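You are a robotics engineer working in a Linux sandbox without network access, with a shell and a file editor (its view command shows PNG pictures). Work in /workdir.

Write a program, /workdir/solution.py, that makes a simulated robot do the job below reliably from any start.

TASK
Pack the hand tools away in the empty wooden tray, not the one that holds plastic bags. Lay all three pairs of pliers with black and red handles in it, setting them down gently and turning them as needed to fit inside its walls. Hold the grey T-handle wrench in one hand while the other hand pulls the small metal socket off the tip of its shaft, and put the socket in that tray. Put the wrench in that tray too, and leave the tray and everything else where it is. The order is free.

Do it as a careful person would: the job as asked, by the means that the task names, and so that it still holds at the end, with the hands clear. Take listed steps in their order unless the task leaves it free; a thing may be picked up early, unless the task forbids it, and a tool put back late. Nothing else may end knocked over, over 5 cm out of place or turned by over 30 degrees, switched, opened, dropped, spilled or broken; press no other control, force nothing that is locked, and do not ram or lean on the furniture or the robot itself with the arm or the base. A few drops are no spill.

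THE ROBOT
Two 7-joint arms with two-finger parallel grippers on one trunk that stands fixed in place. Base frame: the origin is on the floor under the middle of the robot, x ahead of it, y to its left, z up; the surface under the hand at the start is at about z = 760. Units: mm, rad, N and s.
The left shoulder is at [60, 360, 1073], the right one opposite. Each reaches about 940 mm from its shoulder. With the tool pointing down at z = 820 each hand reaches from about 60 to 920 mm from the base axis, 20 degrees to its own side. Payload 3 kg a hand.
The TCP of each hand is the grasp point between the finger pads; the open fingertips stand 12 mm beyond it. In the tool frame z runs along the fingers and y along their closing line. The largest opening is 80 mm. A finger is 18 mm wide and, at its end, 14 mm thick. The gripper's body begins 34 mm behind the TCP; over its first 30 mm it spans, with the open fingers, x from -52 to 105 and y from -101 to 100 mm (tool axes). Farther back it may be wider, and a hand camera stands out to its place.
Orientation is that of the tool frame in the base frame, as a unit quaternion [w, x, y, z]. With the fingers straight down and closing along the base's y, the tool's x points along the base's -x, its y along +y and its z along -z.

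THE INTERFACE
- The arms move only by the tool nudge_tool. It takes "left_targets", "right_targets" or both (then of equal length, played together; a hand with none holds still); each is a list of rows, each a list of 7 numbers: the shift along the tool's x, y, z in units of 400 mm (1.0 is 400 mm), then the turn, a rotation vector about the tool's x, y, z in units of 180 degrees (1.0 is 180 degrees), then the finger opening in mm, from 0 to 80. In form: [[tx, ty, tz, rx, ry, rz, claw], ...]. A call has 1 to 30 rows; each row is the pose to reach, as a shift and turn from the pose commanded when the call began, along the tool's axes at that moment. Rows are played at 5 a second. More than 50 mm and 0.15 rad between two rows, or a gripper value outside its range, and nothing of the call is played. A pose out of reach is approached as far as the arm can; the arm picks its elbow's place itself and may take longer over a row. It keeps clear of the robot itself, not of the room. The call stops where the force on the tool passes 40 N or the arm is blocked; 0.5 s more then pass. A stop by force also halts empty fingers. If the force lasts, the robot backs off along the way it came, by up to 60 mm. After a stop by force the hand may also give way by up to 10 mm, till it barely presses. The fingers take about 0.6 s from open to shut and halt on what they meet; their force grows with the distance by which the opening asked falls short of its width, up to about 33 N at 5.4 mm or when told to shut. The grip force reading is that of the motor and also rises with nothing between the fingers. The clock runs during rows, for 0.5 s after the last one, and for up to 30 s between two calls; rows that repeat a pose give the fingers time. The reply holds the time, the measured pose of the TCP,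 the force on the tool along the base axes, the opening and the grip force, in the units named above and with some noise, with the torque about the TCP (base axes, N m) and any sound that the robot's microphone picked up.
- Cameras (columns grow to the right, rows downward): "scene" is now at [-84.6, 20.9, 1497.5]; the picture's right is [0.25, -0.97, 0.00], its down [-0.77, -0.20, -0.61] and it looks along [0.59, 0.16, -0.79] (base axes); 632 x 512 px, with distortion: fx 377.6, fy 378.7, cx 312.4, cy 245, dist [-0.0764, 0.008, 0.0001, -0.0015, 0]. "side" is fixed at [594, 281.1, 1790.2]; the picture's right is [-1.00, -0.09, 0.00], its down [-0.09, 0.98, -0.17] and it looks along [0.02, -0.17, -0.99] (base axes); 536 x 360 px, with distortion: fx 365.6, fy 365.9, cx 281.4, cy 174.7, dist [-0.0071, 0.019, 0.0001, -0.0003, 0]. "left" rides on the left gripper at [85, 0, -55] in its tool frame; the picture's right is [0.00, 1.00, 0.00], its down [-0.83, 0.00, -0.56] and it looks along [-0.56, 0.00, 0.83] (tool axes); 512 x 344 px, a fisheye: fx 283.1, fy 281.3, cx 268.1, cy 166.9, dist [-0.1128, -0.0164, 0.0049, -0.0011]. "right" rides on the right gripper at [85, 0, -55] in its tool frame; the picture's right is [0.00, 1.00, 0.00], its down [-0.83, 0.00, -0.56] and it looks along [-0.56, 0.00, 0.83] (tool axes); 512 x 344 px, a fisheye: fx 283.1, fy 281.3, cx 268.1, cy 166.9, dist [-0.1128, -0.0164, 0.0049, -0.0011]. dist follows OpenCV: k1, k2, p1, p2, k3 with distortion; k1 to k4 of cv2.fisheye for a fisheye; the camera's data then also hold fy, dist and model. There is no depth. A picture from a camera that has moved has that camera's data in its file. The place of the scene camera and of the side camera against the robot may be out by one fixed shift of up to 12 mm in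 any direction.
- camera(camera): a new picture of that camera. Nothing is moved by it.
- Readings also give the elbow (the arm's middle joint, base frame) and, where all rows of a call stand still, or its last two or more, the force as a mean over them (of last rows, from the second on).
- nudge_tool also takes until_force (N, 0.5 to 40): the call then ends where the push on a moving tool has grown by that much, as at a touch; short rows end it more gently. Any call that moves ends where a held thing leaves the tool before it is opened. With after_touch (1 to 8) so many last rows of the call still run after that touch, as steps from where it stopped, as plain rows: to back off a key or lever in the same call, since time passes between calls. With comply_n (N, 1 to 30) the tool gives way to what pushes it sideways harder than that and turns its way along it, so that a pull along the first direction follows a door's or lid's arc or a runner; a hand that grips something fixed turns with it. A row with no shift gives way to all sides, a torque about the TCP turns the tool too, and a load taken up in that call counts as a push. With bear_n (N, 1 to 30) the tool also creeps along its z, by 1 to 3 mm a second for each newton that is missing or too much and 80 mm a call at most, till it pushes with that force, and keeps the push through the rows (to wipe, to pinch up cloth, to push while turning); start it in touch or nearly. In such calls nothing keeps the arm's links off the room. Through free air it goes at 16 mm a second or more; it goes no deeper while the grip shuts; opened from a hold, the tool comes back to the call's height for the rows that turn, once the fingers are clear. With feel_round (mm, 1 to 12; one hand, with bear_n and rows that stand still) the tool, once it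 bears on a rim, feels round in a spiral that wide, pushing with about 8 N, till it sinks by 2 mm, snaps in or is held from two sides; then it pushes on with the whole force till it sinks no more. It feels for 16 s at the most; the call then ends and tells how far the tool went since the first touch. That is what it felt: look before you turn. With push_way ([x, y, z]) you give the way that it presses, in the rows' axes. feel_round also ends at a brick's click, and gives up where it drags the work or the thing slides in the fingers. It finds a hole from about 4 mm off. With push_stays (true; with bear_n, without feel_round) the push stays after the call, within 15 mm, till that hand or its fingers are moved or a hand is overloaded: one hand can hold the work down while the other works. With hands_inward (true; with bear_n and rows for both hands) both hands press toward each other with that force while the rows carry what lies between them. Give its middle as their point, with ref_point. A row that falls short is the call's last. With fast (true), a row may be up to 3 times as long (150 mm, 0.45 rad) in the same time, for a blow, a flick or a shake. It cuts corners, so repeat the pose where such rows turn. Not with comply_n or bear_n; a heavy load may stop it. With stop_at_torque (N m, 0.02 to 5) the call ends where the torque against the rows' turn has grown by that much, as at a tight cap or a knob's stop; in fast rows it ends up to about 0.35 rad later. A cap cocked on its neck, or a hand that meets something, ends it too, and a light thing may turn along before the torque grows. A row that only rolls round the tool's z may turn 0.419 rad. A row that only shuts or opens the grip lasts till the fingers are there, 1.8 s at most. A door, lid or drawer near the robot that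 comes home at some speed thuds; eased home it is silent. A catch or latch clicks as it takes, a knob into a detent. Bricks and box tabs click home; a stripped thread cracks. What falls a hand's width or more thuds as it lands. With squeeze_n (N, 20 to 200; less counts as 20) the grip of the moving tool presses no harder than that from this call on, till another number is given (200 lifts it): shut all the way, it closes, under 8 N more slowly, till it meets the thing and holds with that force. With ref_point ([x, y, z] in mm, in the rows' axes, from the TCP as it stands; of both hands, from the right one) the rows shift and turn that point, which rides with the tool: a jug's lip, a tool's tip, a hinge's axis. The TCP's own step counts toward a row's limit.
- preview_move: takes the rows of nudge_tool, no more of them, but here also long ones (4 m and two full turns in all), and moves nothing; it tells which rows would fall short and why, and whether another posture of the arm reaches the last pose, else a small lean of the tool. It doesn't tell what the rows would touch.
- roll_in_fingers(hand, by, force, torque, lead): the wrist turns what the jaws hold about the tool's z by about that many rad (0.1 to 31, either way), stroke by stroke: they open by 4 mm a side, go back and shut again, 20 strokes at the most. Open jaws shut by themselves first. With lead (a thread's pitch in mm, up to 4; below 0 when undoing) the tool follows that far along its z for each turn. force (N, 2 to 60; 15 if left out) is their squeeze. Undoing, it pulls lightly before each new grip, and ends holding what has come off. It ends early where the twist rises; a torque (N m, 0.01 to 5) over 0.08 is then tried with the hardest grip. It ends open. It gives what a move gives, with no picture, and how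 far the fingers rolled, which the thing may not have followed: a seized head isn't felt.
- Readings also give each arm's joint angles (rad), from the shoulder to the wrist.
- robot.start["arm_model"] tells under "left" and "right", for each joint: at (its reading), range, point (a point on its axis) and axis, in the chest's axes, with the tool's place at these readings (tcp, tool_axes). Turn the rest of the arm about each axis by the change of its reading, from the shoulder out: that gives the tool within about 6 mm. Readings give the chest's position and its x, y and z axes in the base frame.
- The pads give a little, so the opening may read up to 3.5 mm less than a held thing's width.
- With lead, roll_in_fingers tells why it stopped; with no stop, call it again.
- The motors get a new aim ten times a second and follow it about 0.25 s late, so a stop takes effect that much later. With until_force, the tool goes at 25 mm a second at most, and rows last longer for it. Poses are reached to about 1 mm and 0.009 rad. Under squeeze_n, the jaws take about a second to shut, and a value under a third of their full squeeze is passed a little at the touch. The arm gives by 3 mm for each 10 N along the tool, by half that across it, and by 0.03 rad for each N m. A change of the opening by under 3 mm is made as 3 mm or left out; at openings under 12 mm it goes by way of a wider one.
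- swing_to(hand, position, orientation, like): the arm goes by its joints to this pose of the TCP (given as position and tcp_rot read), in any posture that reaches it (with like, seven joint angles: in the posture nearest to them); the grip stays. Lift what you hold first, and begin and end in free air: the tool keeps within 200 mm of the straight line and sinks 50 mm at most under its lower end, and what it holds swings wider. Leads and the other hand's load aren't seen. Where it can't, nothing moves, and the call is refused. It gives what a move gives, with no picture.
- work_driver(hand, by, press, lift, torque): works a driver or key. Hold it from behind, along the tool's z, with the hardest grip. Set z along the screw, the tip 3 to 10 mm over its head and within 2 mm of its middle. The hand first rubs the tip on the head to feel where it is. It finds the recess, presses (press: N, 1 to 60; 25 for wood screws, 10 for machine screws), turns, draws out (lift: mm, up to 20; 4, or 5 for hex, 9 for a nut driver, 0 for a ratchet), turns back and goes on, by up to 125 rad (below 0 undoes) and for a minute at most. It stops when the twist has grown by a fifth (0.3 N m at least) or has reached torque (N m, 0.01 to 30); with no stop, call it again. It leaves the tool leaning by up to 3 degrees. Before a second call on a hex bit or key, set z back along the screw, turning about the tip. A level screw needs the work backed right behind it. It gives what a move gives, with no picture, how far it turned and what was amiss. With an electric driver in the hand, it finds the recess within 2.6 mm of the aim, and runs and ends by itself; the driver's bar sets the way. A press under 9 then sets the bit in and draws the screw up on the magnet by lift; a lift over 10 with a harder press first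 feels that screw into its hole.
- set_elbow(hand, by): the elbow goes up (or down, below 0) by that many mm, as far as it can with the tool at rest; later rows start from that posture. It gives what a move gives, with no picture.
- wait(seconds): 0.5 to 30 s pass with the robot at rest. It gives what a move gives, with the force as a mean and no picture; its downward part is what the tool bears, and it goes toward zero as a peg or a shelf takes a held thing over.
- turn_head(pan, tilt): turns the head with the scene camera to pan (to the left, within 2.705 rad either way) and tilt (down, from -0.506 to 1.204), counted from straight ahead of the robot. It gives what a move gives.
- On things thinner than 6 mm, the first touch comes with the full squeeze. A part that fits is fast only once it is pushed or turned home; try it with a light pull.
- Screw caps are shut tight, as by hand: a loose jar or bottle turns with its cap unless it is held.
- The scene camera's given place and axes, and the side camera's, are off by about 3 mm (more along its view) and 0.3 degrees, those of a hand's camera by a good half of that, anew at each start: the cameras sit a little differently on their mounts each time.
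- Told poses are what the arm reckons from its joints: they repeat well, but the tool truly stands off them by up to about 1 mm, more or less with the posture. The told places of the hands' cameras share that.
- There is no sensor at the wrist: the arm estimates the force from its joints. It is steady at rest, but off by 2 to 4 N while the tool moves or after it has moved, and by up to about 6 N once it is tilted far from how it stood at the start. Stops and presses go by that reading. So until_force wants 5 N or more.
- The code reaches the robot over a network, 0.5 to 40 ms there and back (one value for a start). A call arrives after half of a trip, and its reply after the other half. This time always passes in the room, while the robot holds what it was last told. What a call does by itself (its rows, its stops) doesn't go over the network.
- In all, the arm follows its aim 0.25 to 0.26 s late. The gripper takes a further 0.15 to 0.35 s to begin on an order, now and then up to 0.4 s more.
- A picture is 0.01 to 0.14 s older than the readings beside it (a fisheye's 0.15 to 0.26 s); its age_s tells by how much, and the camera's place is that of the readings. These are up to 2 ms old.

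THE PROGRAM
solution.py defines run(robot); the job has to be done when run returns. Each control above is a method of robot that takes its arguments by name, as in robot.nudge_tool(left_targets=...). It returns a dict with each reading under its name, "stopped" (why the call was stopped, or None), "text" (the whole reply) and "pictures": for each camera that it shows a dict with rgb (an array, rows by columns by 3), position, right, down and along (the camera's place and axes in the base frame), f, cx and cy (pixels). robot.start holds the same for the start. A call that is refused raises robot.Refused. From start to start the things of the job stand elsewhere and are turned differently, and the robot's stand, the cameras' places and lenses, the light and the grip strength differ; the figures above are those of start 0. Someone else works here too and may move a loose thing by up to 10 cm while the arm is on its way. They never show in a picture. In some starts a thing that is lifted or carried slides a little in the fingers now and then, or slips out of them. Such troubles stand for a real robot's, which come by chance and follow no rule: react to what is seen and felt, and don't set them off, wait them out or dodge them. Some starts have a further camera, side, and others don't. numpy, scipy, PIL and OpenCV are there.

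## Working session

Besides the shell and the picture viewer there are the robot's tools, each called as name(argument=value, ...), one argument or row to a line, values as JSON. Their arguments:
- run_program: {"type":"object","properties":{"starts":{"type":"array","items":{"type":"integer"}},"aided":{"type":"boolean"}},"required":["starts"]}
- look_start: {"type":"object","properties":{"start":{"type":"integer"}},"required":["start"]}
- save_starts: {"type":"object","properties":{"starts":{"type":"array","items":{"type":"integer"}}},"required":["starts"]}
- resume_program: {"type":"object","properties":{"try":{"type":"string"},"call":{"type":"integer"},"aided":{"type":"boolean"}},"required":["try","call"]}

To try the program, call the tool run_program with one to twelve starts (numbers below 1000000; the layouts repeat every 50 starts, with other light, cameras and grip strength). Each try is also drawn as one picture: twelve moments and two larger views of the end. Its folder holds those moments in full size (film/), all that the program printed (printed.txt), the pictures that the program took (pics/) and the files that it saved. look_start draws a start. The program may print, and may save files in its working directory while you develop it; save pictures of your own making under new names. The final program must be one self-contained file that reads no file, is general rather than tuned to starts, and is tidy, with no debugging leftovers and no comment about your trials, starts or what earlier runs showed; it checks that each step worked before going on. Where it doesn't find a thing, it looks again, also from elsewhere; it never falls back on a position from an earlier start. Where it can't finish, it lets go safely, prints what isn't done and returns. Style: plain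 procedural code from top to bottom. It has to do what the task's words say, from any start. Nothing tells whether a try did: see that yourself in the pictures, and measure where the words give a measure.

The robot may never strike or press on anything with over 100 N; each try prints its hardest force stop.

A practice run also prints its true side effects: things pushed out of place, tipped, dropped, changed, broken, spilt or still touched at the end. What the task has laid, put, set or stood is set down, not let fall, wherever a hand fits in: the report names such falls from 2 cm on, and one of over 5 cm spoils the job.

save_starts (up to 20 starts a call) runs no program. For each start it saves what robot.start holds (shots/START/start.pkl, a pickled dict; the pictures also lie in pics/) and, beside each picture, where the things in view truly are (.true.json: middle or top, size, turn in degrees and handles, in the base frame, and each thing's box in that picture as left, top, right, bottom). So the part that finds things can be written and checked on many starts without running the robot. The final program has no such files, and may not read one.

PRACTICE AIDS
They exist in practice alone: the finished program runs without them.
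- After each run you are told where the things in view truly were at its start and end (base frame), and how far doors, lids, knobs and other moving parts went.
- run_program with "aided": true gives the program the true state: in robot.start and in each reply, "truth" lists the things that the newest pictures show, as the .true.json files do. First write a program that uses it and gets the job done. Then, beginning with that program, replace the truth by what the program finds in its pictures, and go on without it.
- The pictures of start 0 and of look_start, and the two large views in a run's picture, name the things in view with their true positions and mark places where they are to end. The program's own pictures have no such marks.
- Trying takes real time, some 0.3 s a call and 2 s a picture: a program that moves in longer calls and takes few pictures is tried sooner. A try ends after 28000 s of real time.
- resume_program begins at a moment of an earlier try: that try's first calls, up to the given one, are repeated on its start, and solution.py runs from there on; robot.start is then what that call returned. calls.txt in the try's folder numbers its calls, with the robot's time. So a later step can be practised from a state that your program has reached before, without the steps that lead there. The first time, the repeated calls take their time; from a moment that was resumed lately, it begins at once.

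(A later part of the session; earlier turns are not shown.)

```bash
cd /workdir && wc -l solution.py && sed -n 1,420p solution.py
```

```text
1199 solution.py
"""Packs three pairs of pliers, a T-handle wrench and its socket into the empty tray.

The tools and the tray are found by fitting their outlines to the hand cameras'
pictures. The left hand lays everything in the tray. The right hand holds the
wrench while the left pulls the socket, and passes on what the left cannot reach.
Lengths are in mm, angles in rad.
"""
import cv2
import numpy as np
from scipy.spatial.transform import Rotation

TABLE = 760.0
FLOOR = TABLE + 4
RIM = TABLE + 50
CARRY = TABLE + 98
TRAY_IN = np.array([153.0, 75.5])
WALL = 7.0
SOCKET_SEAT = -160.0

LONG, FLAT, SMALL = "long-nose pliers", "flat-nose pliers", "small pliers"
WRENCH, SOCKET, TIP, TRAY = "wrench", "socket", "socket on its shaft", "tray"
PLIERS = (LONG, FLAT, SMALL)
TOOLS = PLIERS + (SOCKET, WRENCH)
RED, GREY, RING, STEEL, OLIVE, LIGHT = range(6)
GOOD_MATCH = 0.3
TRIES = 20

SIDE = {"left": 1, "right": -1}
REACH = 794.0
REACH_PER_LEAN = 195.0
MAX_LEAN = 0.14
WRIST_RANGE = 2.45

CELL = 2.0
GRID = np.stack(np.meshgrid(np.arange(250, 1200, CELL), np.arange(-500, 700, CELL)), -1).astype("f4")
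RNG = np.random.default_rng(1)


# ---------------------------------------------------------------- shapes
# A thing's pose is [x, y, z, yaw, pitch, roll, hinge opening]. Its shape has
#   probes: points on its edges (centre, edge direction, radius, colour, hinge side, weight),
#   balls:  its volume (centre, radius, hinge side),
#   marks:  patches of colour that give it away (centre, hinge side),
#   grips:  where to take it (x, y, turn of the hand, rise of the TCP, preference).

def edge(x, y, outward, radius, colour, side=0, weight=1.0, z=0.0):
    return [x, y, z, -np.sin(outward), np.cos(outward), 0, radius, colour, side, weight]


def rod(x, y, along, radius, colour, side=0, weight=1.0):
    return [edge(x, y, along + s * np.pi / 2, radius, colour, side, weight) for s in (1, -1)]


def shape(probes, balls=(), marks=(), grips=(), rest=0.0):
    return {"probes": np.array(probes, "f4"), "balls": np.array(balls, "f4"),
            "marks": np.array(marks, "f4"), "grips": grips, "rest": rest}


def pliers_shape(handle, collar, cap, jaw):
    """Pliers with the pivot at the origin and the jaws along x."""
    xs, ys = np.array(handle, float).T
    probes, balls, marks = [], [[0, 0, 0, 7.4, 0]], []
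    for s in (1, -1):
        def on_handle(x):
            y, behind = np.interp([x, x - 2], xs, ys)
            return x, s * y, np.arctan2(s * (behind - y), -2)

        for x in np.linspace(collar[0] - 5, cap[1] + 5, 4):
            probes += rod(*on_handle(x), 5.9, GREY, s)
        probes += rod(*on_handle(-15), 4.2, GREY, s)
        for span, radius in ((collar, 6.6), (cap, 5.8)):
            probes += rod(*on_handle(np.mean(span)), radius, RED, s, 1.5)
            marks.append([*on_handle(np.mean(span))[:2], 0, s])
        for end, turn in ((collar[0], 0), (collar[1], np.pi), (cap[1], np.pi)):
            x, y, along = on_handle(end)
            probes.append(edge(x, y, along + turn, 0, RED, s, 1.5, z=4.5))
        probes.append(edge(*on_handle(cap[0] + 4.5), 4.5, RED, s, 1.5))
        probes.append(edge(0, 0, s * np.pi / 2, 8.5, GREY))
        probes += [edge(x, 0, -s * np.pi / 2, 7.5 - 0.122 * x, GREY, s) for x in (0.5 * jaw + 5, jaw - 3)]
        probes.append(edge(jaw - 2, -s * 1.5, 0, 2, GREY, s, 0.5))
        balls += [[*on_handle(x)[:2], 0, 6.5, s] for x in np.arange(cap[0] + 6, -18, 6.0)]
        balls += [[*on_handle(-12)[:2], 0, 4, s]]
        balls += [[x, -s * 2, 0, 5.5 - 0.1 * x, s] for x in np.arange(jaw - 3, 6, -6.0)]
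    grips = [(2, 0, 0, 7.5, 0), (2, 0, 0.3, 7.5, -3), (2, 0, -0.3, 7.5, -3), (0.7 * cap[0], 0, 0, 7.5, -3)]
    return shape(probes, balls, marks, grips, 7.4)


def wrench_shape():
    """The wrench with its neck at the origin and its shaft along -x."""
    probes = rod(-6, 0, 0, 11.3, GREY) + rod(8, 0, 0, 11.3, GREY)
    for y in (-38, -28, -19, 19, 28, 38):
        probes += rod(28.5, y, np.pi / 2, 14.5 - 0.0021 * y * y, GREY)
    probes += [edge(28.5, y, 0, 14.5, GREY) for y in (-7, 7)]
    probes += [edge(28.5, s * 39, s * np.pi / 2, 8, GREY) for s in (1, -1)]
    probes += [edge(0, y, outward, 3.5, RING, 0, 1.5, z)
               for y, z in ((-6, 9.5), (0, 11), (6, 9.5)) for outward in (0, np.pi)]
    for x in np.linspace(-25, -128, 8):
        probes += rod(x, 0, 0, 3.8, STEEL, 0, 0.7)
    balls = [[28.5, y, 0, 14 - 0.0021 * y * y, 0] for y in np.linspace(-39, 39, 11)]
    balls += [[x, 0, 0, 11.3, 0] for x in (-3, 4, 11)]
    balls += [[x, 0, 0, 4, 0] for x in np.linspace(-138, -16, 16)]
    grips = [(-1, 0, 0, 1.5, 0), (-26, 0, 0, 3, -6), (28.5, 24, np.pi / 2, 1.5, -8), (28.5, -24, np.pi / 2, 1.5, -8)]
    return shape(probes, balls, [(0, 0, 10, 0)], grips, 13.7)


def socket_shape(on_shaft):
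    """The socket with its middle at the origin and its narrow end along x."""
    colour = STEEL if on_shaft else OLIVE
    probes = [edge(-19, 0, np.pi, 4, colour, 0, 3)]
    for x, radius in ((-17, 8), (-10, 8), (-3, 8), (4, 8), (15, 6.5)):
        probes += rod(x, 0, 0, radius, colour)
    if on_shaft:
        for x in np.linspace(28, 90, 5):
            probes += rod(x, 0, 0, 3.8, colour)
    else:
        probes.append(edge(18, 0, 0, 4, colour, 0, 3))
    balls = [[x, 0, 0, 8.3, 0] for x in (-15, -5, 5, 15)]
    return shape(probes, balls, grips=[(-4, 0, 0, 6.5, 0), (0, 0, np.pi / 2, 6.5, -6)], rest=8.3)


def tray_shape():
    """The tray's rim with its long side along x."""
    a, b = TRAY_IN + WALL / 2
    probes, balls = [], []
    for s in (1, -1):
        for x in np.linspace(-a + 8, a - 8, 16):
            probes += rod(x, s * b, 0, WALL / 2, LIGHT)
        for y in np.linspace(-b + 8, b - 8, 10):
            probes += rod(s * a, y, np.pi / 2, WALL / 2, LIGHT)
        for z in np.linspace(-WALL / 2, FLOOR - RIM + WALL / 2, 8):
            balls += [[x, s * b, z, WALL / 2, 0] for x in np.linspace(-a, a, 64)]
            balls += [[s * a, y, z, WALL / 2, 0] for y in np.linspace(-b, b, 32)]
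    return shape(probes, balls)


SHAPES = {
    LONG: pliers_shape([(-75, 25.2), (-63, 24.8), (-55, 23.8), (-45, 20.8), (-25, 12.3), (0, -1)],
                       collar=(-29.5, -20.5), cap=(-73, -63), jaw=41.5),
    FLAT: pliers_shape([(-96, 17.6), (-74, 17.4), (-50, 15), (-25.5, 11.8), (0, -1)],
                       collar=(-32, -19.5), cap=(-94, -81), jaw=33),
    SMALL: pliers_shape([(-62, 12), (-39, 12), (-22.5, 11), (0, -1)],
                        collar=(-25.5, -19.5), cap=(-60, -52.5), jaw=12),
    WRENCH: wrench_shape(), SOCKET: socket_shape(False), TIP: socket_shape(True), TRAY: tray_shape()}


def wrap(angle):
    return (angle + np.pi) % (2 * np.pi) - np.pi


def heading(yaw):
    return np.array([np.cos(yaw), np.sin(yaw), 0.0])


def placed(points, side, poses, shift=True):
    """Points of a shape in the base frame, for each of several poses."""
    poses = np.atleast_2d(poses).astype("f4")
    x, y, z = np.asarray(points, "f4").T
    turn = -0.5 * poses[:, 6:7] * side
    c, s = np.cos(turn), np.sin(turn)
    x, y = c * x - s * y, s * x + c * y
    (cy, cp, cr), (sy, sp, sr) = np.cos(poses.T[3:6, :, None]), np.sin(poses.T[3:6, :, None])
    y, z = cr * y - sr * z, sr * y + cr * z
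    x, z = cp * x + sp * z, cp * z - sp * x
    turned = np.stack([cy * x - sy * y, sy * x + cy * y, z], -1)
    return turned + poses[:, None, :3] if shift else turned


def balls_of(name, pose):
    """Rows of x, y, z, radius."""
    balls = SHAPES[name]["balls"]
    return np.c_[placed(balls[:, :3], balls[:, 4], pose)[0], balls[:, 3]]


def middle_of(name, pose):
    balls = balls_of(name, pose)[:, :3]
    return (balls.min(0) + balls.max(0)) / 2


def bottom_of(name, pose):
    balls = balls_of(name, pose)
    return (balls[:, 2] - balls[:, 3]).min()


def wall_room(tray, points):
    """How far points lie inside the tray's walls."""
    local = (np.asarray(points)[..., :2] - tray[:2]) @ np.array([heading(tray[3]), heading(tray[3] + np.pi / 2)]).T[:2]
    return (TRAY_IN - np.abs(local)).min(-1)


def ground_under(tray, point):
    return FLOOR if tray is not None and wall_room(tray, point) > 0 else TABLE


def cells_of(points):
    """Flat indices of the grid's cells under points."""
    col, row = np.moveaxis(np.round((points[..., :2] - GRID[0, 0]) / CELL).astype(int), -1, 0)
    return np.ravel_multi_index((row, col), GRID.shape[:2], mode="clip")


# ---------------------------------------------------------------- pictures

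def project(view, points):
    q = (np.asarray(points, "f4") - view["eye"]) @ view["axes"]
    x, y, z = q[..., 0], q[..., 1], q[..., 2]
    k = view["dist"]
    r = np.sqrt(x * x + y * y) + 1e-6
    t = np.minimum(np.arctan2(r, z), 1.3)
    t2 = t * t
    scale = t * (1 + t2 * (k[0] + t2 * (k[1] + t2 * (k[2] + t2 * k[3])))) / r
    return view["f"] * x * scale + view["cx"], view["fy"] * y * scale + view["cy"]


def back_project(view, pixels, z):
    matrix = np.array([[view["f"], 0, view["cx"]], [0, view["fy"], view["cy"]], [0, 0, 1]])
    flat = cv2.fisheye.undistortPoints(np.array(pixels, float).reshape(-1, 1, 2), matrix, np.array(view["dist"]))[:, 0]
    rays = np.c_[flat, np.ones(len(flat))] @ view["axes"].T
    return view["eye"] + rays * ((z - view["eye"][2]) / np.minimum(rays[:, 2:], -0.05))


def sample(image, u, v):
    return cv2.remap(image, np.atleast_2d(u), np.atleast_2d(v), cv2.INTER_LINEAR)


def colour_map(view, colour):
    return np.split(view["maps"], 6)[colour]


def make_view(picture, tcp, rot, gap):
    """Colour maps of a hand camera's picture, relative to the cloth, with the gripper masked out."""
    view = {key: float(picture[key]) for key in ("f", "fy", "cx", "cy")}
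    view["dist"] = [float(k) for k in picture["dist"]]
    view["eye"] = np.array(picture["position"], "f4")
    view["axes"] = np.array([picture["right"], picture["down"], picture["along"]], "f4").T
    rgb = cv2.GaussianBlur(picture["rgb"].astype("f4"), (0, 0), 0.7)
    rows, cols = np.indices(rgb.shape[:2])
    clear = (np.hypot(cols - view["cx"], rows - view["cy"]) < 0.9 * view["f"]).astype("f4")
    parts = [[(x, y + dy, z) for x, z in ((25, -34), (-25, -34), (25, -70)) for dy in (0, 26)]
             for y in range(-104, 104, 26)]
    for s in (1, -1):
        for ends in (((13, -1, 15), (-7, -1, 15)), ((-7, 3, 15), (-40, 7, 30))):
            parts.append([(x, s * (gap / 2 + y), z) for x in (-11, 11) for z, *faces in ends for y in faces])
    for part in parts:
        pixels = np.stack(project(view, tcp + np.array(part) @ rot.T), -1)
        cv2.fillConvexPoly(clear, cv2.convexHull(pixels.astype("i4")), 0)
    log = np.log(rgb + 8)
    light, a, b = log.mean(2), log[..., 0] - log[..., 1], log[..., 1] - log[..., 2]
    cloth = (clear > 0) & (a > 0.03) & (b > 0.03) & (a < 0.35) & (b < 0.35)
    cloth = cloth if cloth.sum() > 500 else clear > 0
    a, b = a - np.median(a[cloth]), b - np.median(b[cloth])
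    red = np.clip(np.minimum((a - 0.07) / 0.25, (a + b + 0.08) / 0.15), 0, 1)
    grey = np.clip(np.minimum(-(a + b) / 0.24, (0.05 - a) / 0.12), 0, 1)
    smooth = cv2.GaussianBlur(np.dstack([a, b]), (0, 0), 1.2)
    pale = -np.clip(smooth.sum(2), -0.2, 0.1)
    steel = pale / 0.15 - light / 0.9
    olive = pale / 0.3 - light / 0.9 + np.clip(cv2.GaussianBlur(b - a, (0, 0), 2), -0.1, 0.1) / 0.06
    view["maps"] = np.vstack([red, grey, a / 0.2, steel, olive, light / 0.25]).astype("f4")
    view["bare"] = (np.hypot(smooth[..., 0], 0.8 * smooth[..., 1]) < 0.07).astype("f4")
    view["clear"] = clear
    return view


def from_above(view, image, z):
    """An image laid out on the grid at a height, and where the view covers the grid."""
    u, v = project(view, np.dstack([GRID, np.full(GRID.shape[:2], z, "f4")]))
    return sample(image, u, v), sample(view["clear"], u, v) > 0.99


def hide(view, name, pose, margin=-1.0):
    """A copy of the view in which a thing that is accounted for no longer counts."""
    balls = balls_of(name, pose)
    sizes = view["f"] * (balls[:, 3] + margin) / np.linalg.norm(balls[:, :3] - view["eye"], axis=1)
    clear = view["clear"].copy()
    for u, v, size in zip(*project(view, balls[:, :3]), sizes):
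        cv2.circle(clear, (int(u), int(v)), int(size + 0.5), 0, -1)
    return dict(view, clear=clear)


def only_ground(view, cells):
    """A copy of the view in which only the marked cells of the table count."""
    rows, cols = np.nonzero(view["clear"])
    points = back_project(view, np.c_[cols, rows], TABLE + 5)
    clear = np.zeros_like(view["clear"])
    clear[rows, cols] = cells.take(cells_of(points)) & seen_steeply(view, points)
    return dict(view, clear=clear)


def seen_steeply(view, points):
    away = points - view["eye"]
    return np.hypot(away[..., 0], away[..., 1]) < -1.4 * away[..., 2]


def share_in_view(name, pose, views):
    centres = balls_of(name, pose)[:, :3]
    return np.mean([sample(view["clear"], *project(view, centres)) * seen_steeply(view, centres) for view in views])


def match(name, poses, views, step=2.2, least=0.7):
    """How well the outline at each pose agrees with the views; 1 is perfect.

    An outline of which less than the share 'least' is in view loses in proportion.
    """
    probes = SHAPES[name]["probes"]
    radius, colour, side, weight = probes[:, 6:].T
    centres = placed(probes[:, :3], side, poses)
    along = placed(probes[:, 3:6], side, poses, shift=False)
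    inner = np.where(radius > 0, np.maximum(radius - step, 0), -min(step, 2.5))
    contrast, seen = 0, 0
    for view in views:
        outward = np.cross(along, view["eye"] - centres)
        outward /= np.sqrt((outward * outward).sum(-1, keepdims=True)) + 1e-6
        values, visible = [], weight
        for offset in (inner, radius + step):
            u, v = project(view, centres + outward * offset[:, None])
            visible = visible * (sample(view["clear"], u, v) > 0.99)
            values.append(sample(view["maps"], u, v + colour * len(view["clear"])))
        contrast = contrast + (np.clip(values[0] - values[1], -1, 1) * visible).sum(1)
        seen = seen + visible.sum(1)
    return contrast / np.maximum(seen, least * len(views) * weight.sum())


def refine(name, pose, views, size=1.0, fixed=(), least=0.7):
    """Climbs from a rough pose to the best match nearby; gives the pose and its score."""
    spread = size * np.array([3, 3, 3, 0.06, 0.05, 0.05, 0.08])
    spread[list(fixed) + [6] * (name not in PLIERS) + [5] * (name in (SOCKET, TIP))] = 0
    if name == TRAY:
        spread *= [1, 1, 0, 0.3, 0, 0, 0]
    pose = np.array(pose, float)
    cloud = RNG.normal(size=(150, 7)) * spread
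    for step in [3.0] * 4 + [1.8] * 10:
        poses = np.vstack([pose, pose + cloud])
        poses[:, 6] = np.clip(poses[:, 6], 0, 0.56)
        scores = match(name, poses, views, step, least) - 0.1 * np.abs(poses[:, 4:6]).sum(1)
        best = poses[np.argsort(-scores)[:20]]
        cloud = RNG.normal(size=(150, 20)) @ (best - pose) / 20 ** 0.5 + RNG.normal(size=(150, 7)) * spread * 0.06
        pose = best[:8].mean(0)
    return pose, float(match(name, pose, views, least=least)[0])


def spots(view, colour, size, z):
    """Points at a height where a colour stands out from its surroundings, the strongest first."""
    image = colour_map(view, colour)
    blob = cv2.GaussianBlur(image, (0, 0), size) - cv2.GaussianBlur(image, (0, 0), 3 * size)
    rows, cols = np.nonzero((blob == cv2.dilate(blob, np.ones((7, 7)))) & (view["clear"] > 0) & (blob > 0.12))
    if not len(rows):
        return np.zeros((0, 3))
    points = back_project(view, np.c_[cols, rows][np.argsort(-blob[rows, cols])], z)
    return points[seen_steeply(view, points)]


def distinct_best(poses, scores, count):
    """The best poses, of which no two are nearly the same."""
    for _ in range(min(count, len(poses))):
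        pose = poses[np.argmax(scores)]
        scores[(np.linalg.norm(poses[:, :2] - pose[:2], axis=1) < 12) & (np.cos(poses[:, 3] - pose[3]) > 0.96)] = -1
        yield pose


def guesses(name, views):
    """Rough poses, from trying each turn of the shape on each spot of red."""
    marks, found = SHAPES[name]["marks"], []
    turns = np.array([[0, 0, 0, yaw, 0, 0, opening] for yaw in np.radians(np.arange(0, 360, 8))
                      for opening in ((0, 0.25, 0.5) if name in PLIERS else (0,))])
    offsets = placed(marks[:, :3], marks[:, 3], turns).reshape(-1, 3)
    for view in views:
        points = spots(view, RING, 1.8, TABLE + SHAPES[name]["rest"] + marks[0, 2] + 5)[:30]
        if not len(points):
            continue
        poses = np.tile(np.repeat(turns, len(marks), 0), (len(points), 1))
        poses[:, :3] = (points[:, None] - offsets).reshape(-1, 3)
        for pose in distinct_best(poses, match(name, poses, [view], 3.5), 4):
            ray = view["eye"] - middle_of(name, pose)
            column = np.tile(pose, (24, 1))
            column[:, :3] += np.arange(-9, 63, 3)[:, None] * ray / ray[2]
            by_height = match(name, column, views, 3.5)
            found.append((by_height.max(), column[np.argmax(by_height)]))
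    return [pose for _, pose in sorted(found, key=lambda item: -item[0])[:4]]


def settle(name, pose, views, tray):
    """Puts a fitted thing exactly on the ground, or on one layer of tools, if it is close to that."""
    if name != WRENCH and np.abs(pose[4:6]).max() < 0.1:
        pose = pose * [1, 1, 1, 1, 0, 0, 1]
    height = bottom_of(name, pose) - ground_under(tray, pose)
    levels = [level for level in (0, 15) if abs(height - level) < 7.5]
    if not levels:
        return pose
    pose = pose + np.array([0, 0, levels[0] - height, 0, 0, 0, 0])
    return refine(name, pose, views, 0.5, fixed=(2, 4, 5))[0]


def find_socket(last, trust, views, tray, open_ground):
    """The socket has little colour of its own, so it counts only where it lies on ground that was empty.

    A fit close to the last known pose gains 'trust'. Returns the pose and score, or None.
    """
    views = [only_ground(hide(view, TRAY, tray, 1), open_ground) for view in views]
    points = [point for view in views for point in spots(view, OLIVE, 4.0, TABLE + 10)]
    poses = np.array([[x, y, 0, yaw, 0, 0, 0] for x, y, _ in points for yaw in np.radians(np.arange(0, 360, 15))])
    if not len(poses):
        return None
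    poses[:, 2] = np.where(wall_room(tray, poses) > 0, FLOOR, TABLE) + SHAPES[SOCKET]["rest"]
    starts = list(distinct_best(poses, match(SOCKET, poses, views, 3.5, 0.9), 6))
    if last is not None:
        starts.append([*last[:2], ground_under(tray, last) + SHAPES[SOCKET]["rest"], last[3], 0, 0, 0])
    fits = [refine(SOCKET, pose, views, fixed=(2, 4, 5), least=0.9) for pose in starts]
    if last is not None:
        fits = [(pose, score + trust * (np.linalg.norm(pose[:2] - last[:2]) < 25)) for pose, score in fits]
    pose, score = max(fits, key=lambda fit: fit[1])
    return (pose, score) if score > 1.5 * GOOD_MATCH else None


def find_things(expected, views, tray):
    """Fits things one by one, the plainest first, so that none is counted twice.

    'expected' gives each name its last known pose, or None. Returns the pose and score of those seen.
    """
    fits, found = {}, {}
    for name, last in expected.items():
        starts = guesses(name, views) + ([] if last is None else [last])
        fits[name] = [refine(name, pose, views) for pose in starts]
```

```bash
cd /workdir && sed -n 420,820p solution.py
```

```text
        fits[name] = [refine(name, pose, views) for pose in starts]
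    while any(fits.values()):
        name, pose, score = max(((n, *fit) for n in fits for fit in fits[n]), key=lambda item: item[2])
        del fits[name]
        if score < GOOD_MATCH:
            break
        found[name] = settle(name, pose, views, tray), score
        views = [hide(view, name, pose) for view in views]
        for other in fits:
            fits[other] = [refine(other, p, views, 0.6) if abs(match(other, p, views)[0] - s) > 0.02 else (p, s)
                           for p, s in fits[other]]
    return found


def rims(views, plain_floor):
    """Rough poses of the tray, from laying its outline on the light ridges at the rim's height."""
    ridges, seen = 0, 0
    for view in views:
        light, covered = from_above(view, colour_map(view, LIGHT), RIM)
        ridge = cv2.morphologyEx(cv2.GaussianBlur(light, (0, 0), 0.8), cv2.MORPH_TOPHAT,
                                 cv2.getStructuringElement(cv2.MORPH_ELLIPSE, (9, 9)))
        ridges, seen = ridges + np.minimum(ridge, 0.5) * covered, seen + covered
    ridges = np.where(seen > 0, ridges / np.maximum(seen, 1) - 0.1, 0).astype("f4")
    corners = np.array([[1, 1, 0], [1, -1, 0], [-1, -1, 0], [-1, 1, 0]]) * [*(TRAY_IN + WALL / 2), 0]
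    rough = []
    for yaw in np.radians(np.arange(0, 180, 2)):
        outline = placed(corners, 0, [0, 0, 0, yaw, 0, 0, 0])[0, :, :2] / CELL
        rim = cv2.polylines(np.zeros((181, 181), "f4"), [np.round(outline + 90).astype("i4")], True, 1)
        floor = cv2.fillConvexPoly(np.zeros((181, 181), "f4"), np.round(outline * 0.85 + 90).astype("i4"), 1)
        pattern = rim / rim.sum() - plain_floor * floor / floor.sum()
        fit = cv2.filter2D(ridges, -1, pattern, borderType=cv2.BORDER_CONSTANT)
        cell = np.unravel_index(fit.argmax(), fit.shape)
        rough.append((fit[cell], [*GRID[cell], RIM, yaw, 0, 0, 0]))
    return [pose for _, pose in sorted(rough, key=lambda item: -item[0])[:6]]


def find_empty_tray(views):
    """The pose of a light rim round a plain wooden floor, or None."""
    fits = [refine(TRAY, pose, views, least=0.4) for pose in rims(views, True)]
    greys = [from_above(view, colour_map(view, GREY), FLOOR + 15) for view in views]
    for pose, score in sorted(fits, key=lambda fit: -fit[1]):
        inside = wall_room(pose, GRID) > 15
        floor = np.concatenate([grey[inside & covered] for grey, covered in greys])
        if score > GOOD_MATCH and floor.size and floor.mean() < 0.35:
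            return pose
    return None


def find_tray_near(last, views):
    """The pose of the tray at or near its last place, whatever lies in it, or None."""
    fits = [refine(TRAY, pose, views, least=0.8) for pose in [last] + rims(views, True) + rims(views, False)]
    fits = [(pose, score) for pose, score in fits
            if score > 1.4 * GOOD_MATCH and np.linalg.norm(pose[:2] - last[:2]) < 140]
    return max(fits, key=lambda fit: fit[1])[0] if fits else None


# ---------------------------------------------------------------- arms
# A tool pose is [x, y, z, yaw, lean x, lean y]: the fingers point down, close
# across the yaw and may lean a little outward to reach farther.

def other_hand(hand):
    return "right" if hand == "left" else "left"


def from_shoulder(hand, points):
    """Level distance and bearing of points from the hand's shoulder."""
    x, y = (np.asarray(points)[..., :2] - [60, 360 * SIDE[hand]]).T
    return np.hypot(x, y), np.arctan2(y, x)


def lean_needed(hand, points):
    return np.maximum(from_shoulder(hand, points)[0] - REACH, 0) / REACH_PER_LEAN


def wrist_middle(hand, points):
    """The yaw at which the last joint stands in the middle of its range."""
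    return from_shoulder(hand, points)[1] - SIDE[hand] * np.pi / 4


def reaches(hand, points, yaw):
    return (lean_needed(hand, points) <= MAX_LEAN) & (np.abs(wrap(yaw - wrist_middle(hand, points))) < WRIST_RANGE)


def tool_at(hand, point, yaw):
    lean = lean_needed(hand, point) * heading(from_shoulder(hand, point)[1])
    return np.array([*point[:3], yaw, *lean[:2]])


def at_height(tool, z):
    return np.array([*tool[:2], z, *tool[3:]])


def tool_axes(tool):
    return (Rotation.from_rotvec([tool[5], -tool[4], 0]) * Rotation.from_euler("ZY", [tool[3], np.pi])).as_matrix()


def tool_frame(job, hand):
    w, x, y, z = job["reading"][hand + "_tcp_rot"]
    return np.array(job["reading"][hand + "_position"], float), Rotation.from_quat([x, y, z, w]).as_matrix()


def tool_pose(job, hand):
    tcp, rot = tool_frame(job, hand)
    return np.array([*tcp, np.arctan2(-rot[1, 0], -rot[0, 0]), *rot[:2, 2]])


def finger_gap(job, hand):
    return job["reading"][hand + "_finger_gap"]


def nudge(job, hand, rows, **options):
    """Plays rows of shift and turn with the hand's present opening; False if the call was refused or stopped."""
    rows = [[float(value) for value in (*row, job["opening"][hand])] for row in rows]
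    try:
        job["reading"] = job["robot"].nudge_tool(**{hand + "_targets": rows}, **options)
    except job["robot"].Refused as refusal:
        print(f"A move of the {hand} hand was refused: {refusal}")
        return False
    for side, held in job["held"].items():
        if held and finger_gap(job, side) < 4:
            print(f"The {held['name']} slipped out of the {side} hand.")
            job["known"][held["name"]] = held_pose(job, side)
            job["held"][side] = None
    return not job["reading"]["stopped"]


def set_fingers(job, hand, opening):
    job["opening"][hand] = opening
    nudge(job, hand, [np.zeros(6)] * 2)


def move(job, hand, goal, step=35.0, **options):
    """Goes straight to a tool pose, turning the way that the wrist allows; True if it arrived."""
    start, goal = tool_pose(job, hand), np.array(goal, float)
    for tool in (start, goal):
        tool[3] = wrist_middle(hand, tool) + wrap(tool[3] - wrist_middle(hand, tool))
    count = int(max(np.linalg.norm(goal[:3] - start[:3]) / step, np.linalg.norm(goal[3:] - start[3:]) / 0.12)) + 1
    path = [*np.linspace(start, goal, count + 1)[1:], goal]
    for part in np.array_split(path, len(path) // 24 + 1):
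        tcp, rot = tool_frame(job, hand)
        rows = [[*(tool[:3] - tcp) @ rot / 400, *Rotation.from_matrix(rot.T @ tool_axes(tool)).as_rotvec() / np.pi]
                for tool in part]
        if not nudge(job, hand, rows, **options):
            return False
    return np.linalg.norm(tool_pose(job, hand)[:3] - goal[:3]) < 5


def go_up(job, hand):
    """Goes straight up till the hand and its load are above the things on the table."""
    here = tool_pose(job, hand)
    return here[2] > CARRY - 5 or move(job, hand, at_height(here, CARRY), 12)


def travel(job, hand, goal, opening=None):
    """Goes to a tool pose over the things on the table and sets the fingers on the way; True if it arrived."""
    if not go_up(job, hand):
        return False
    if opening is not None:
        job["opening"][hand] = opening
    if not move(job, hand, at_height(goal, max(goal[2], CARRY))):
        return False
    return goal[2] >= CARRY or move(job, hand, goal, 15)


def rim_in_the_way(job, tool):
    """How far a tool pose has to be raised to keep the gripper's body off the tray's rim."""
    body = tool[:3] + np.array([[x, y, -34] for x in (-25, 0, 25) for y in range(-104, 105, 13)]) @ tool_axes(tool).T
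    over_wall = np.abs(wall_room(job["tray"], body) + WALL / 2) < WALL / 2 + 7
    return (RIM + 1 - body[over_wall, 2]).max(initial=0)


def feel_down(job, hand, goal):
    """Sinks slowly to a tool pose, to the first touch or till its load is lost; gives the height that is left."""
    lowest, load = at_height(goal, goal[2] + rim_in_the_way(job, goal)), job["held"][hand]
    for _ in range(2):
        if tool_pose(job, hand)[2] > lowest[2] + 12 and job["held"][hand] is load:
            move(job, hand, at_height(goal, lowest[2] + 10), 3.5, until_force=7)
    if tool_pose(job, hand)[2] <= lowest[2] + 12 and job["held"][hand] is load:
        move(job, hand, lowest, 1.5, until_force=6)
    return tool_pose(job, hand)[2] - goal[2]


def park(job, hand):
    """Takes an empty hand out of the way, to its own side."""
    here, goal = tool_pose(job, hand), tool_at(hand, [380, 480 * SIDE[hand], TABLE + 260], 0.0)
    if job["held"][hand] is None and np.linalg.norm(here[:3] - goal[:3]) > 10:
        if here[2] < TABLE + 140:
            move(job, hand, at_height(here, TABLE + 140), 25)
        move(job, hand, goal, 45)


def upright(rot):
    return Rotation.from_matrix(rot) * Rotation.from_euler("y", np.pi)


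def note_held(job, hand, pose):
    """Keeps a thing's pose as seen from the hand that holds it."""
    tcp, rot = tool_frame(job, hand)
    back = upright(rot).inv()
    angles = (back * Rotation.from_euler("ZYX", pose[3:6])).as_euler("ZYX")
    job["held"][hand]["pose"] = np.array([*back.apply(pose[:3] - tcp), *angles, pose[6]])


def held_pose(job, hand):
    tcp, rot = tool_frame(job, hand)
    pose = job["held"][hand]["pose"]
    angles = (upright(rot) * Rotation.from_euler("ZYX", pose[3:6])).as_euler("ZYX")
    return np.array([*(tcp + upright(rot).apply(pose[:3])), *angles, pose[6]])


# ---------------------------------------------------------------- looking

def look(job, hand):
    picture = job["robot"].camera(camera=hand)["pictures"][hand]
    return make_view(picture, *tool_frame(job, hand), finger_gap(job, hand))


def look_twice(job, hand, point, height, yaw):
    """Two views of a point from the left and the right, with the TCP so high above it."""
    park(job, other_hand(hand))
    centre = point + heading(yaw) * (85 - 0.52 * (height + 55)) + [0, 0, height]
    distance, bearing = from_shoulder(hand, centre)
    centre -= heading(bearing) * max(distance - (REACH - 25), 0)
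    sides = [centre + heading(yaw + s * np.pi / 2) * 0.3 * height for s in (1, -1)]
    views = []
    for side in sorted(sides, key=lambda side: np.linalg.norm(side - tool_pose(job, hand)[:3])):
        travel(job, hand, tool_at(hand, side, yaw), None if job["held"][hand] else 80)
        views.append(look(job, hand))
    return views


def map_clutter(job, views):
    """Marks on the grid whatever is not known to be bare cloth, leaving out the tools."""
    bare, seen = 0, 0
    for view in views:
        for name, pose in job["known"].items():
            view = hide(view, name, pose, 4)
        cloth, covered = from_above(view, view["bare"], TABLE)
        bare, seen = bare + cloth * covered, seen + covered
    clutter = cv2.morphologyEx((bare <= 0.45 * seen).astype("u1"), cv2.MORPH_OPEN, np.ones((3, 3)))
    job["clutter"] = (clutter > 0) & (room_round(obstacles(job, TRAY)) > 12)


def find(job, expected, views):
    """The poses and scores of the expected things that are seen; the socket is sought with the others hidden."""
    found = find_things({name: pose for name, pose in expected.items() if name != SOCKET}, views, job["tray"])
    if SOCKET not in expected:
        return found
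    for name in (*PLIERS, WRENCH):
        if name in found:
            views = [hide(view, name, found[name][0], 5 if name == WRENCH else 1.5) for view in views]
        elif name in job["known"]:
            views = [hide(view, name, job["known"][name], 7) for view in views]
    open_ground = cv2.dilate(job["clutter"].astype("u1"), np.ones((5, 5))) == 0
    open_ground |= wall_room(job["tray"], GRID) > -30
    socket = find_socket(expected[SOCKET], 0.25 if SOCKET in job["laid"] else 0.1, views, job["tray"], open_ground)
    return {**found, SOCKET: socket} if socket else found


def survey(job, names, x=660):
    """Looks over the table with both hands for the named things and the tray."""
    views, best = [], {}
    for hand, y in (("right", -90), ("left", 290)):
        pair = look_twice(job, hand, np.array([x, y, TABLE]), 260, 0.0)
        views += pair
        expected = {name: job["known"].get(name) for name in TOOLS if name != SOCKET or SOCKET in names}
        for name, (pose, score) in find(job, expected, pair).items():
            if name in names and score > best.get(name, 0):
                job["known"][name], best[name] = pose, score
    if job["tray"] is None:
        job["tray"] = find_empty_tray(views)
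    if job["clutter"].all():
        map_clutter(job, views)
    return set(best)


def locate_tray(job):
    """Measures the tray from above where it was last seen; False if it is not there."""
    for height, turn in ((230, 0), (300, 0.7), (300, -0.7)):
        point = np.array([*job["tray"][:2], TABLE])
        views = look_twice(job, "left", point, height, from_shoulder("left", point)[1] + turn)
        if job["held"]["left"]:
            views[1] = hide(views[1], job["held"]["left"]["name"], held_pose(job, "left"), 3)
        tray = find_tray_near(job["tray"], views)
        if tray is not None:
            job["tray"] = tray
            return True
    return False


def tray_still_there(job, views):
    if share_in_view(TRAY, job["tray"], views) < 0.2:
        return True
    nearby = job["tray"] + RNG.uniform(-1, 1, (200, 7)) * [5, 5, 0, 0.02, 0, 0, 0]
    return match(TRAY, nearby, views, 3.0, 0.1).max() > 0.7 * GOOD_MATCH


def inspect(job, hand, name, height, turn):
    """Looks where a thing was last known and updates all tools in view; True if that one was seen."""
    point = np.array([*middle_of(name, job["known"][name])[:2], TABLE])
    views = look_twice(job, hand, point, height, from_shoulder(hand, point)[1] + turn)
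    expected = {other: pose for other, pose in job["known"].items()
                if other == name or (other != SOCKET and share_in_view(other, pose, views) > 0.4)}
    found = find(job, expected, views)
    job["known"].update({other: pose for other, (pose, score) in found.items() if other == name or score > 0.5})
    return name in found


def locate(job, hand, name):
    """Finds a thing where it was last known, then from higher up and other sides, then anywhere."""
    if name in job["known"]:
        looker = hand if lean_needed(hand, job["known"][name]) <= MAX_LEAN else nearer_hand(job["known"][name])
        for height, turn in ((140, 0), (220, 0), (150, 0.9), (150, -1.2)):
            if inspect(job, looker, name, height, turn * SIDE[looker]):
                return True
    for x in (660, 480, 820):
        if name in survey(job, [name], x) and inspect(job, nearer_hand(job["known"][name]), name, 140, 0):
            return True
    return False


def nearer_hand(point):
    return "left" if point[1] > 0 else "right"


def check_in_hand(job, hand, view):
    """Measures how a thing lies in the fingers now; False if it is not seen there."""
    name = job["held"][hand]["name"]
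    if name == SOCKET:
        return finger_gap(job, hand) < 20
    pose, score = refine(name, held_pose(job, hand), [view], 1.5, fixed=(2, 5), least=0.4)
    if score > GOOD_MATCH:
        note_held(job, hand, pose)
    return score > GOOD_MATCH


# ---------------------------------------------------------------- planning

def socket_seat(wrench):
    return np.array([*placed([[SOCKET_SEAT, 0, 0]], 0, wrench)[0, 0], *wrench[3:]])


def body_of(job, name, pose):
    """A thing's balls; the wrench has the socket on it until that is pulled."""
    if name == WRENCH and not job["socket_off"]:
        return np.vstack([balls_of(WRENCH, pose), balls_of(SOCKET, socket_seat(pose))])
    return balls_of(name, pose)


def obstacles(job, *left_out):
    """Balls of the tray and of the tools that lie about."""
    things = {**job["known"], TRAY: job["tray"]}
    return np.vstack([np.zeros((0, 4))] + [body_of(job, name, pose) for name, pose in things.items()
                                           if name not in left_out])


def in_tray(job, name):
    balls = balls_of(name, job["known"][name])
    return (wall_room(job["tray"], balls) > 0).all() and (balls[:, 2] < RIM - 5).all()


def finger_room(tool, opening, balls):
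    """The gap between the balls and the fingers as they come down open and then close."""
    x, y, z = ((balls[:, :3] - tool[:3]) @ tool_axes(tool)).T
    outer = opening / 2 + 14 + np.clip((-6 - z) * 2 / 3, 0, 14)
    beyond = np.array([np.abs(x) - 9, np.abs(y) - outer, z - 12])
    return (np.linalg.norm(np.maximum(beyond, 0), axis=0) + np.minimum(beyond.max(0), 0) - balls[:, 3]).min()


def opening_for(name, pose, tool):
    balls = balls_of(name, pose)
    x, y, _ = ((balls[:, :3] - tool[:3]) @ tool_axes(tool)).T
    return 2 * (np.abs(y) + balls[:, 3])[np.abs(x) < 9 + balls[:, 3] / 2].max() + 15


def grip_tool(hand, pose, grip):
    x, y, turn, rise = grip[:4]
    return tool_at(hand, placed([[x, y, 0]], 0, pose)[0, 0] + [0, 0, rise], pose[3] + turn)


def best_grip(job, hand, name, variety=0.0):
    """The score and the grip with the most room for the fingers; below 0 it is a doubtful one."""
    pose, others, best = job["known"][name], obstacles(job, name), (-np.inf, None)
    for_pulling = name == WRENCH and not job["socket_off"]
    for x, y, turn, rise, preference in SHAPES[name]["grips"][:1 if for_pulling else None]:
        for flip in (0, np.pi):
            grip = (x, y, turn + flip, rise)
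            tool = grip_tool(hand, pose, grip)
            opening = opening_for(name, pose, tool)
            if reaches(hand, tool, tool[3]) and opening <= 80:
                room = min(finger_room(tool, opening, others) - 2, 3 - rim_in_the_way(job, tool), 0)
                score = (9 + preference - 2 * (bool(flip) != for_pulling) + variety * RNG.normal()
                         + 2 * room - 30 * lean_needed(hand, tool))
                best = max(best, (score, grip), key=lambda item: item[0])
    return best


def room_round(balls, taken=False):
    """For each cell of the grid, the level distance to the nearest ball or taken cell."""
    free = np.ones(GRID.shape[:2], "u1") - np.uint8(taken)
    for x, y, _, radius in balls:
```

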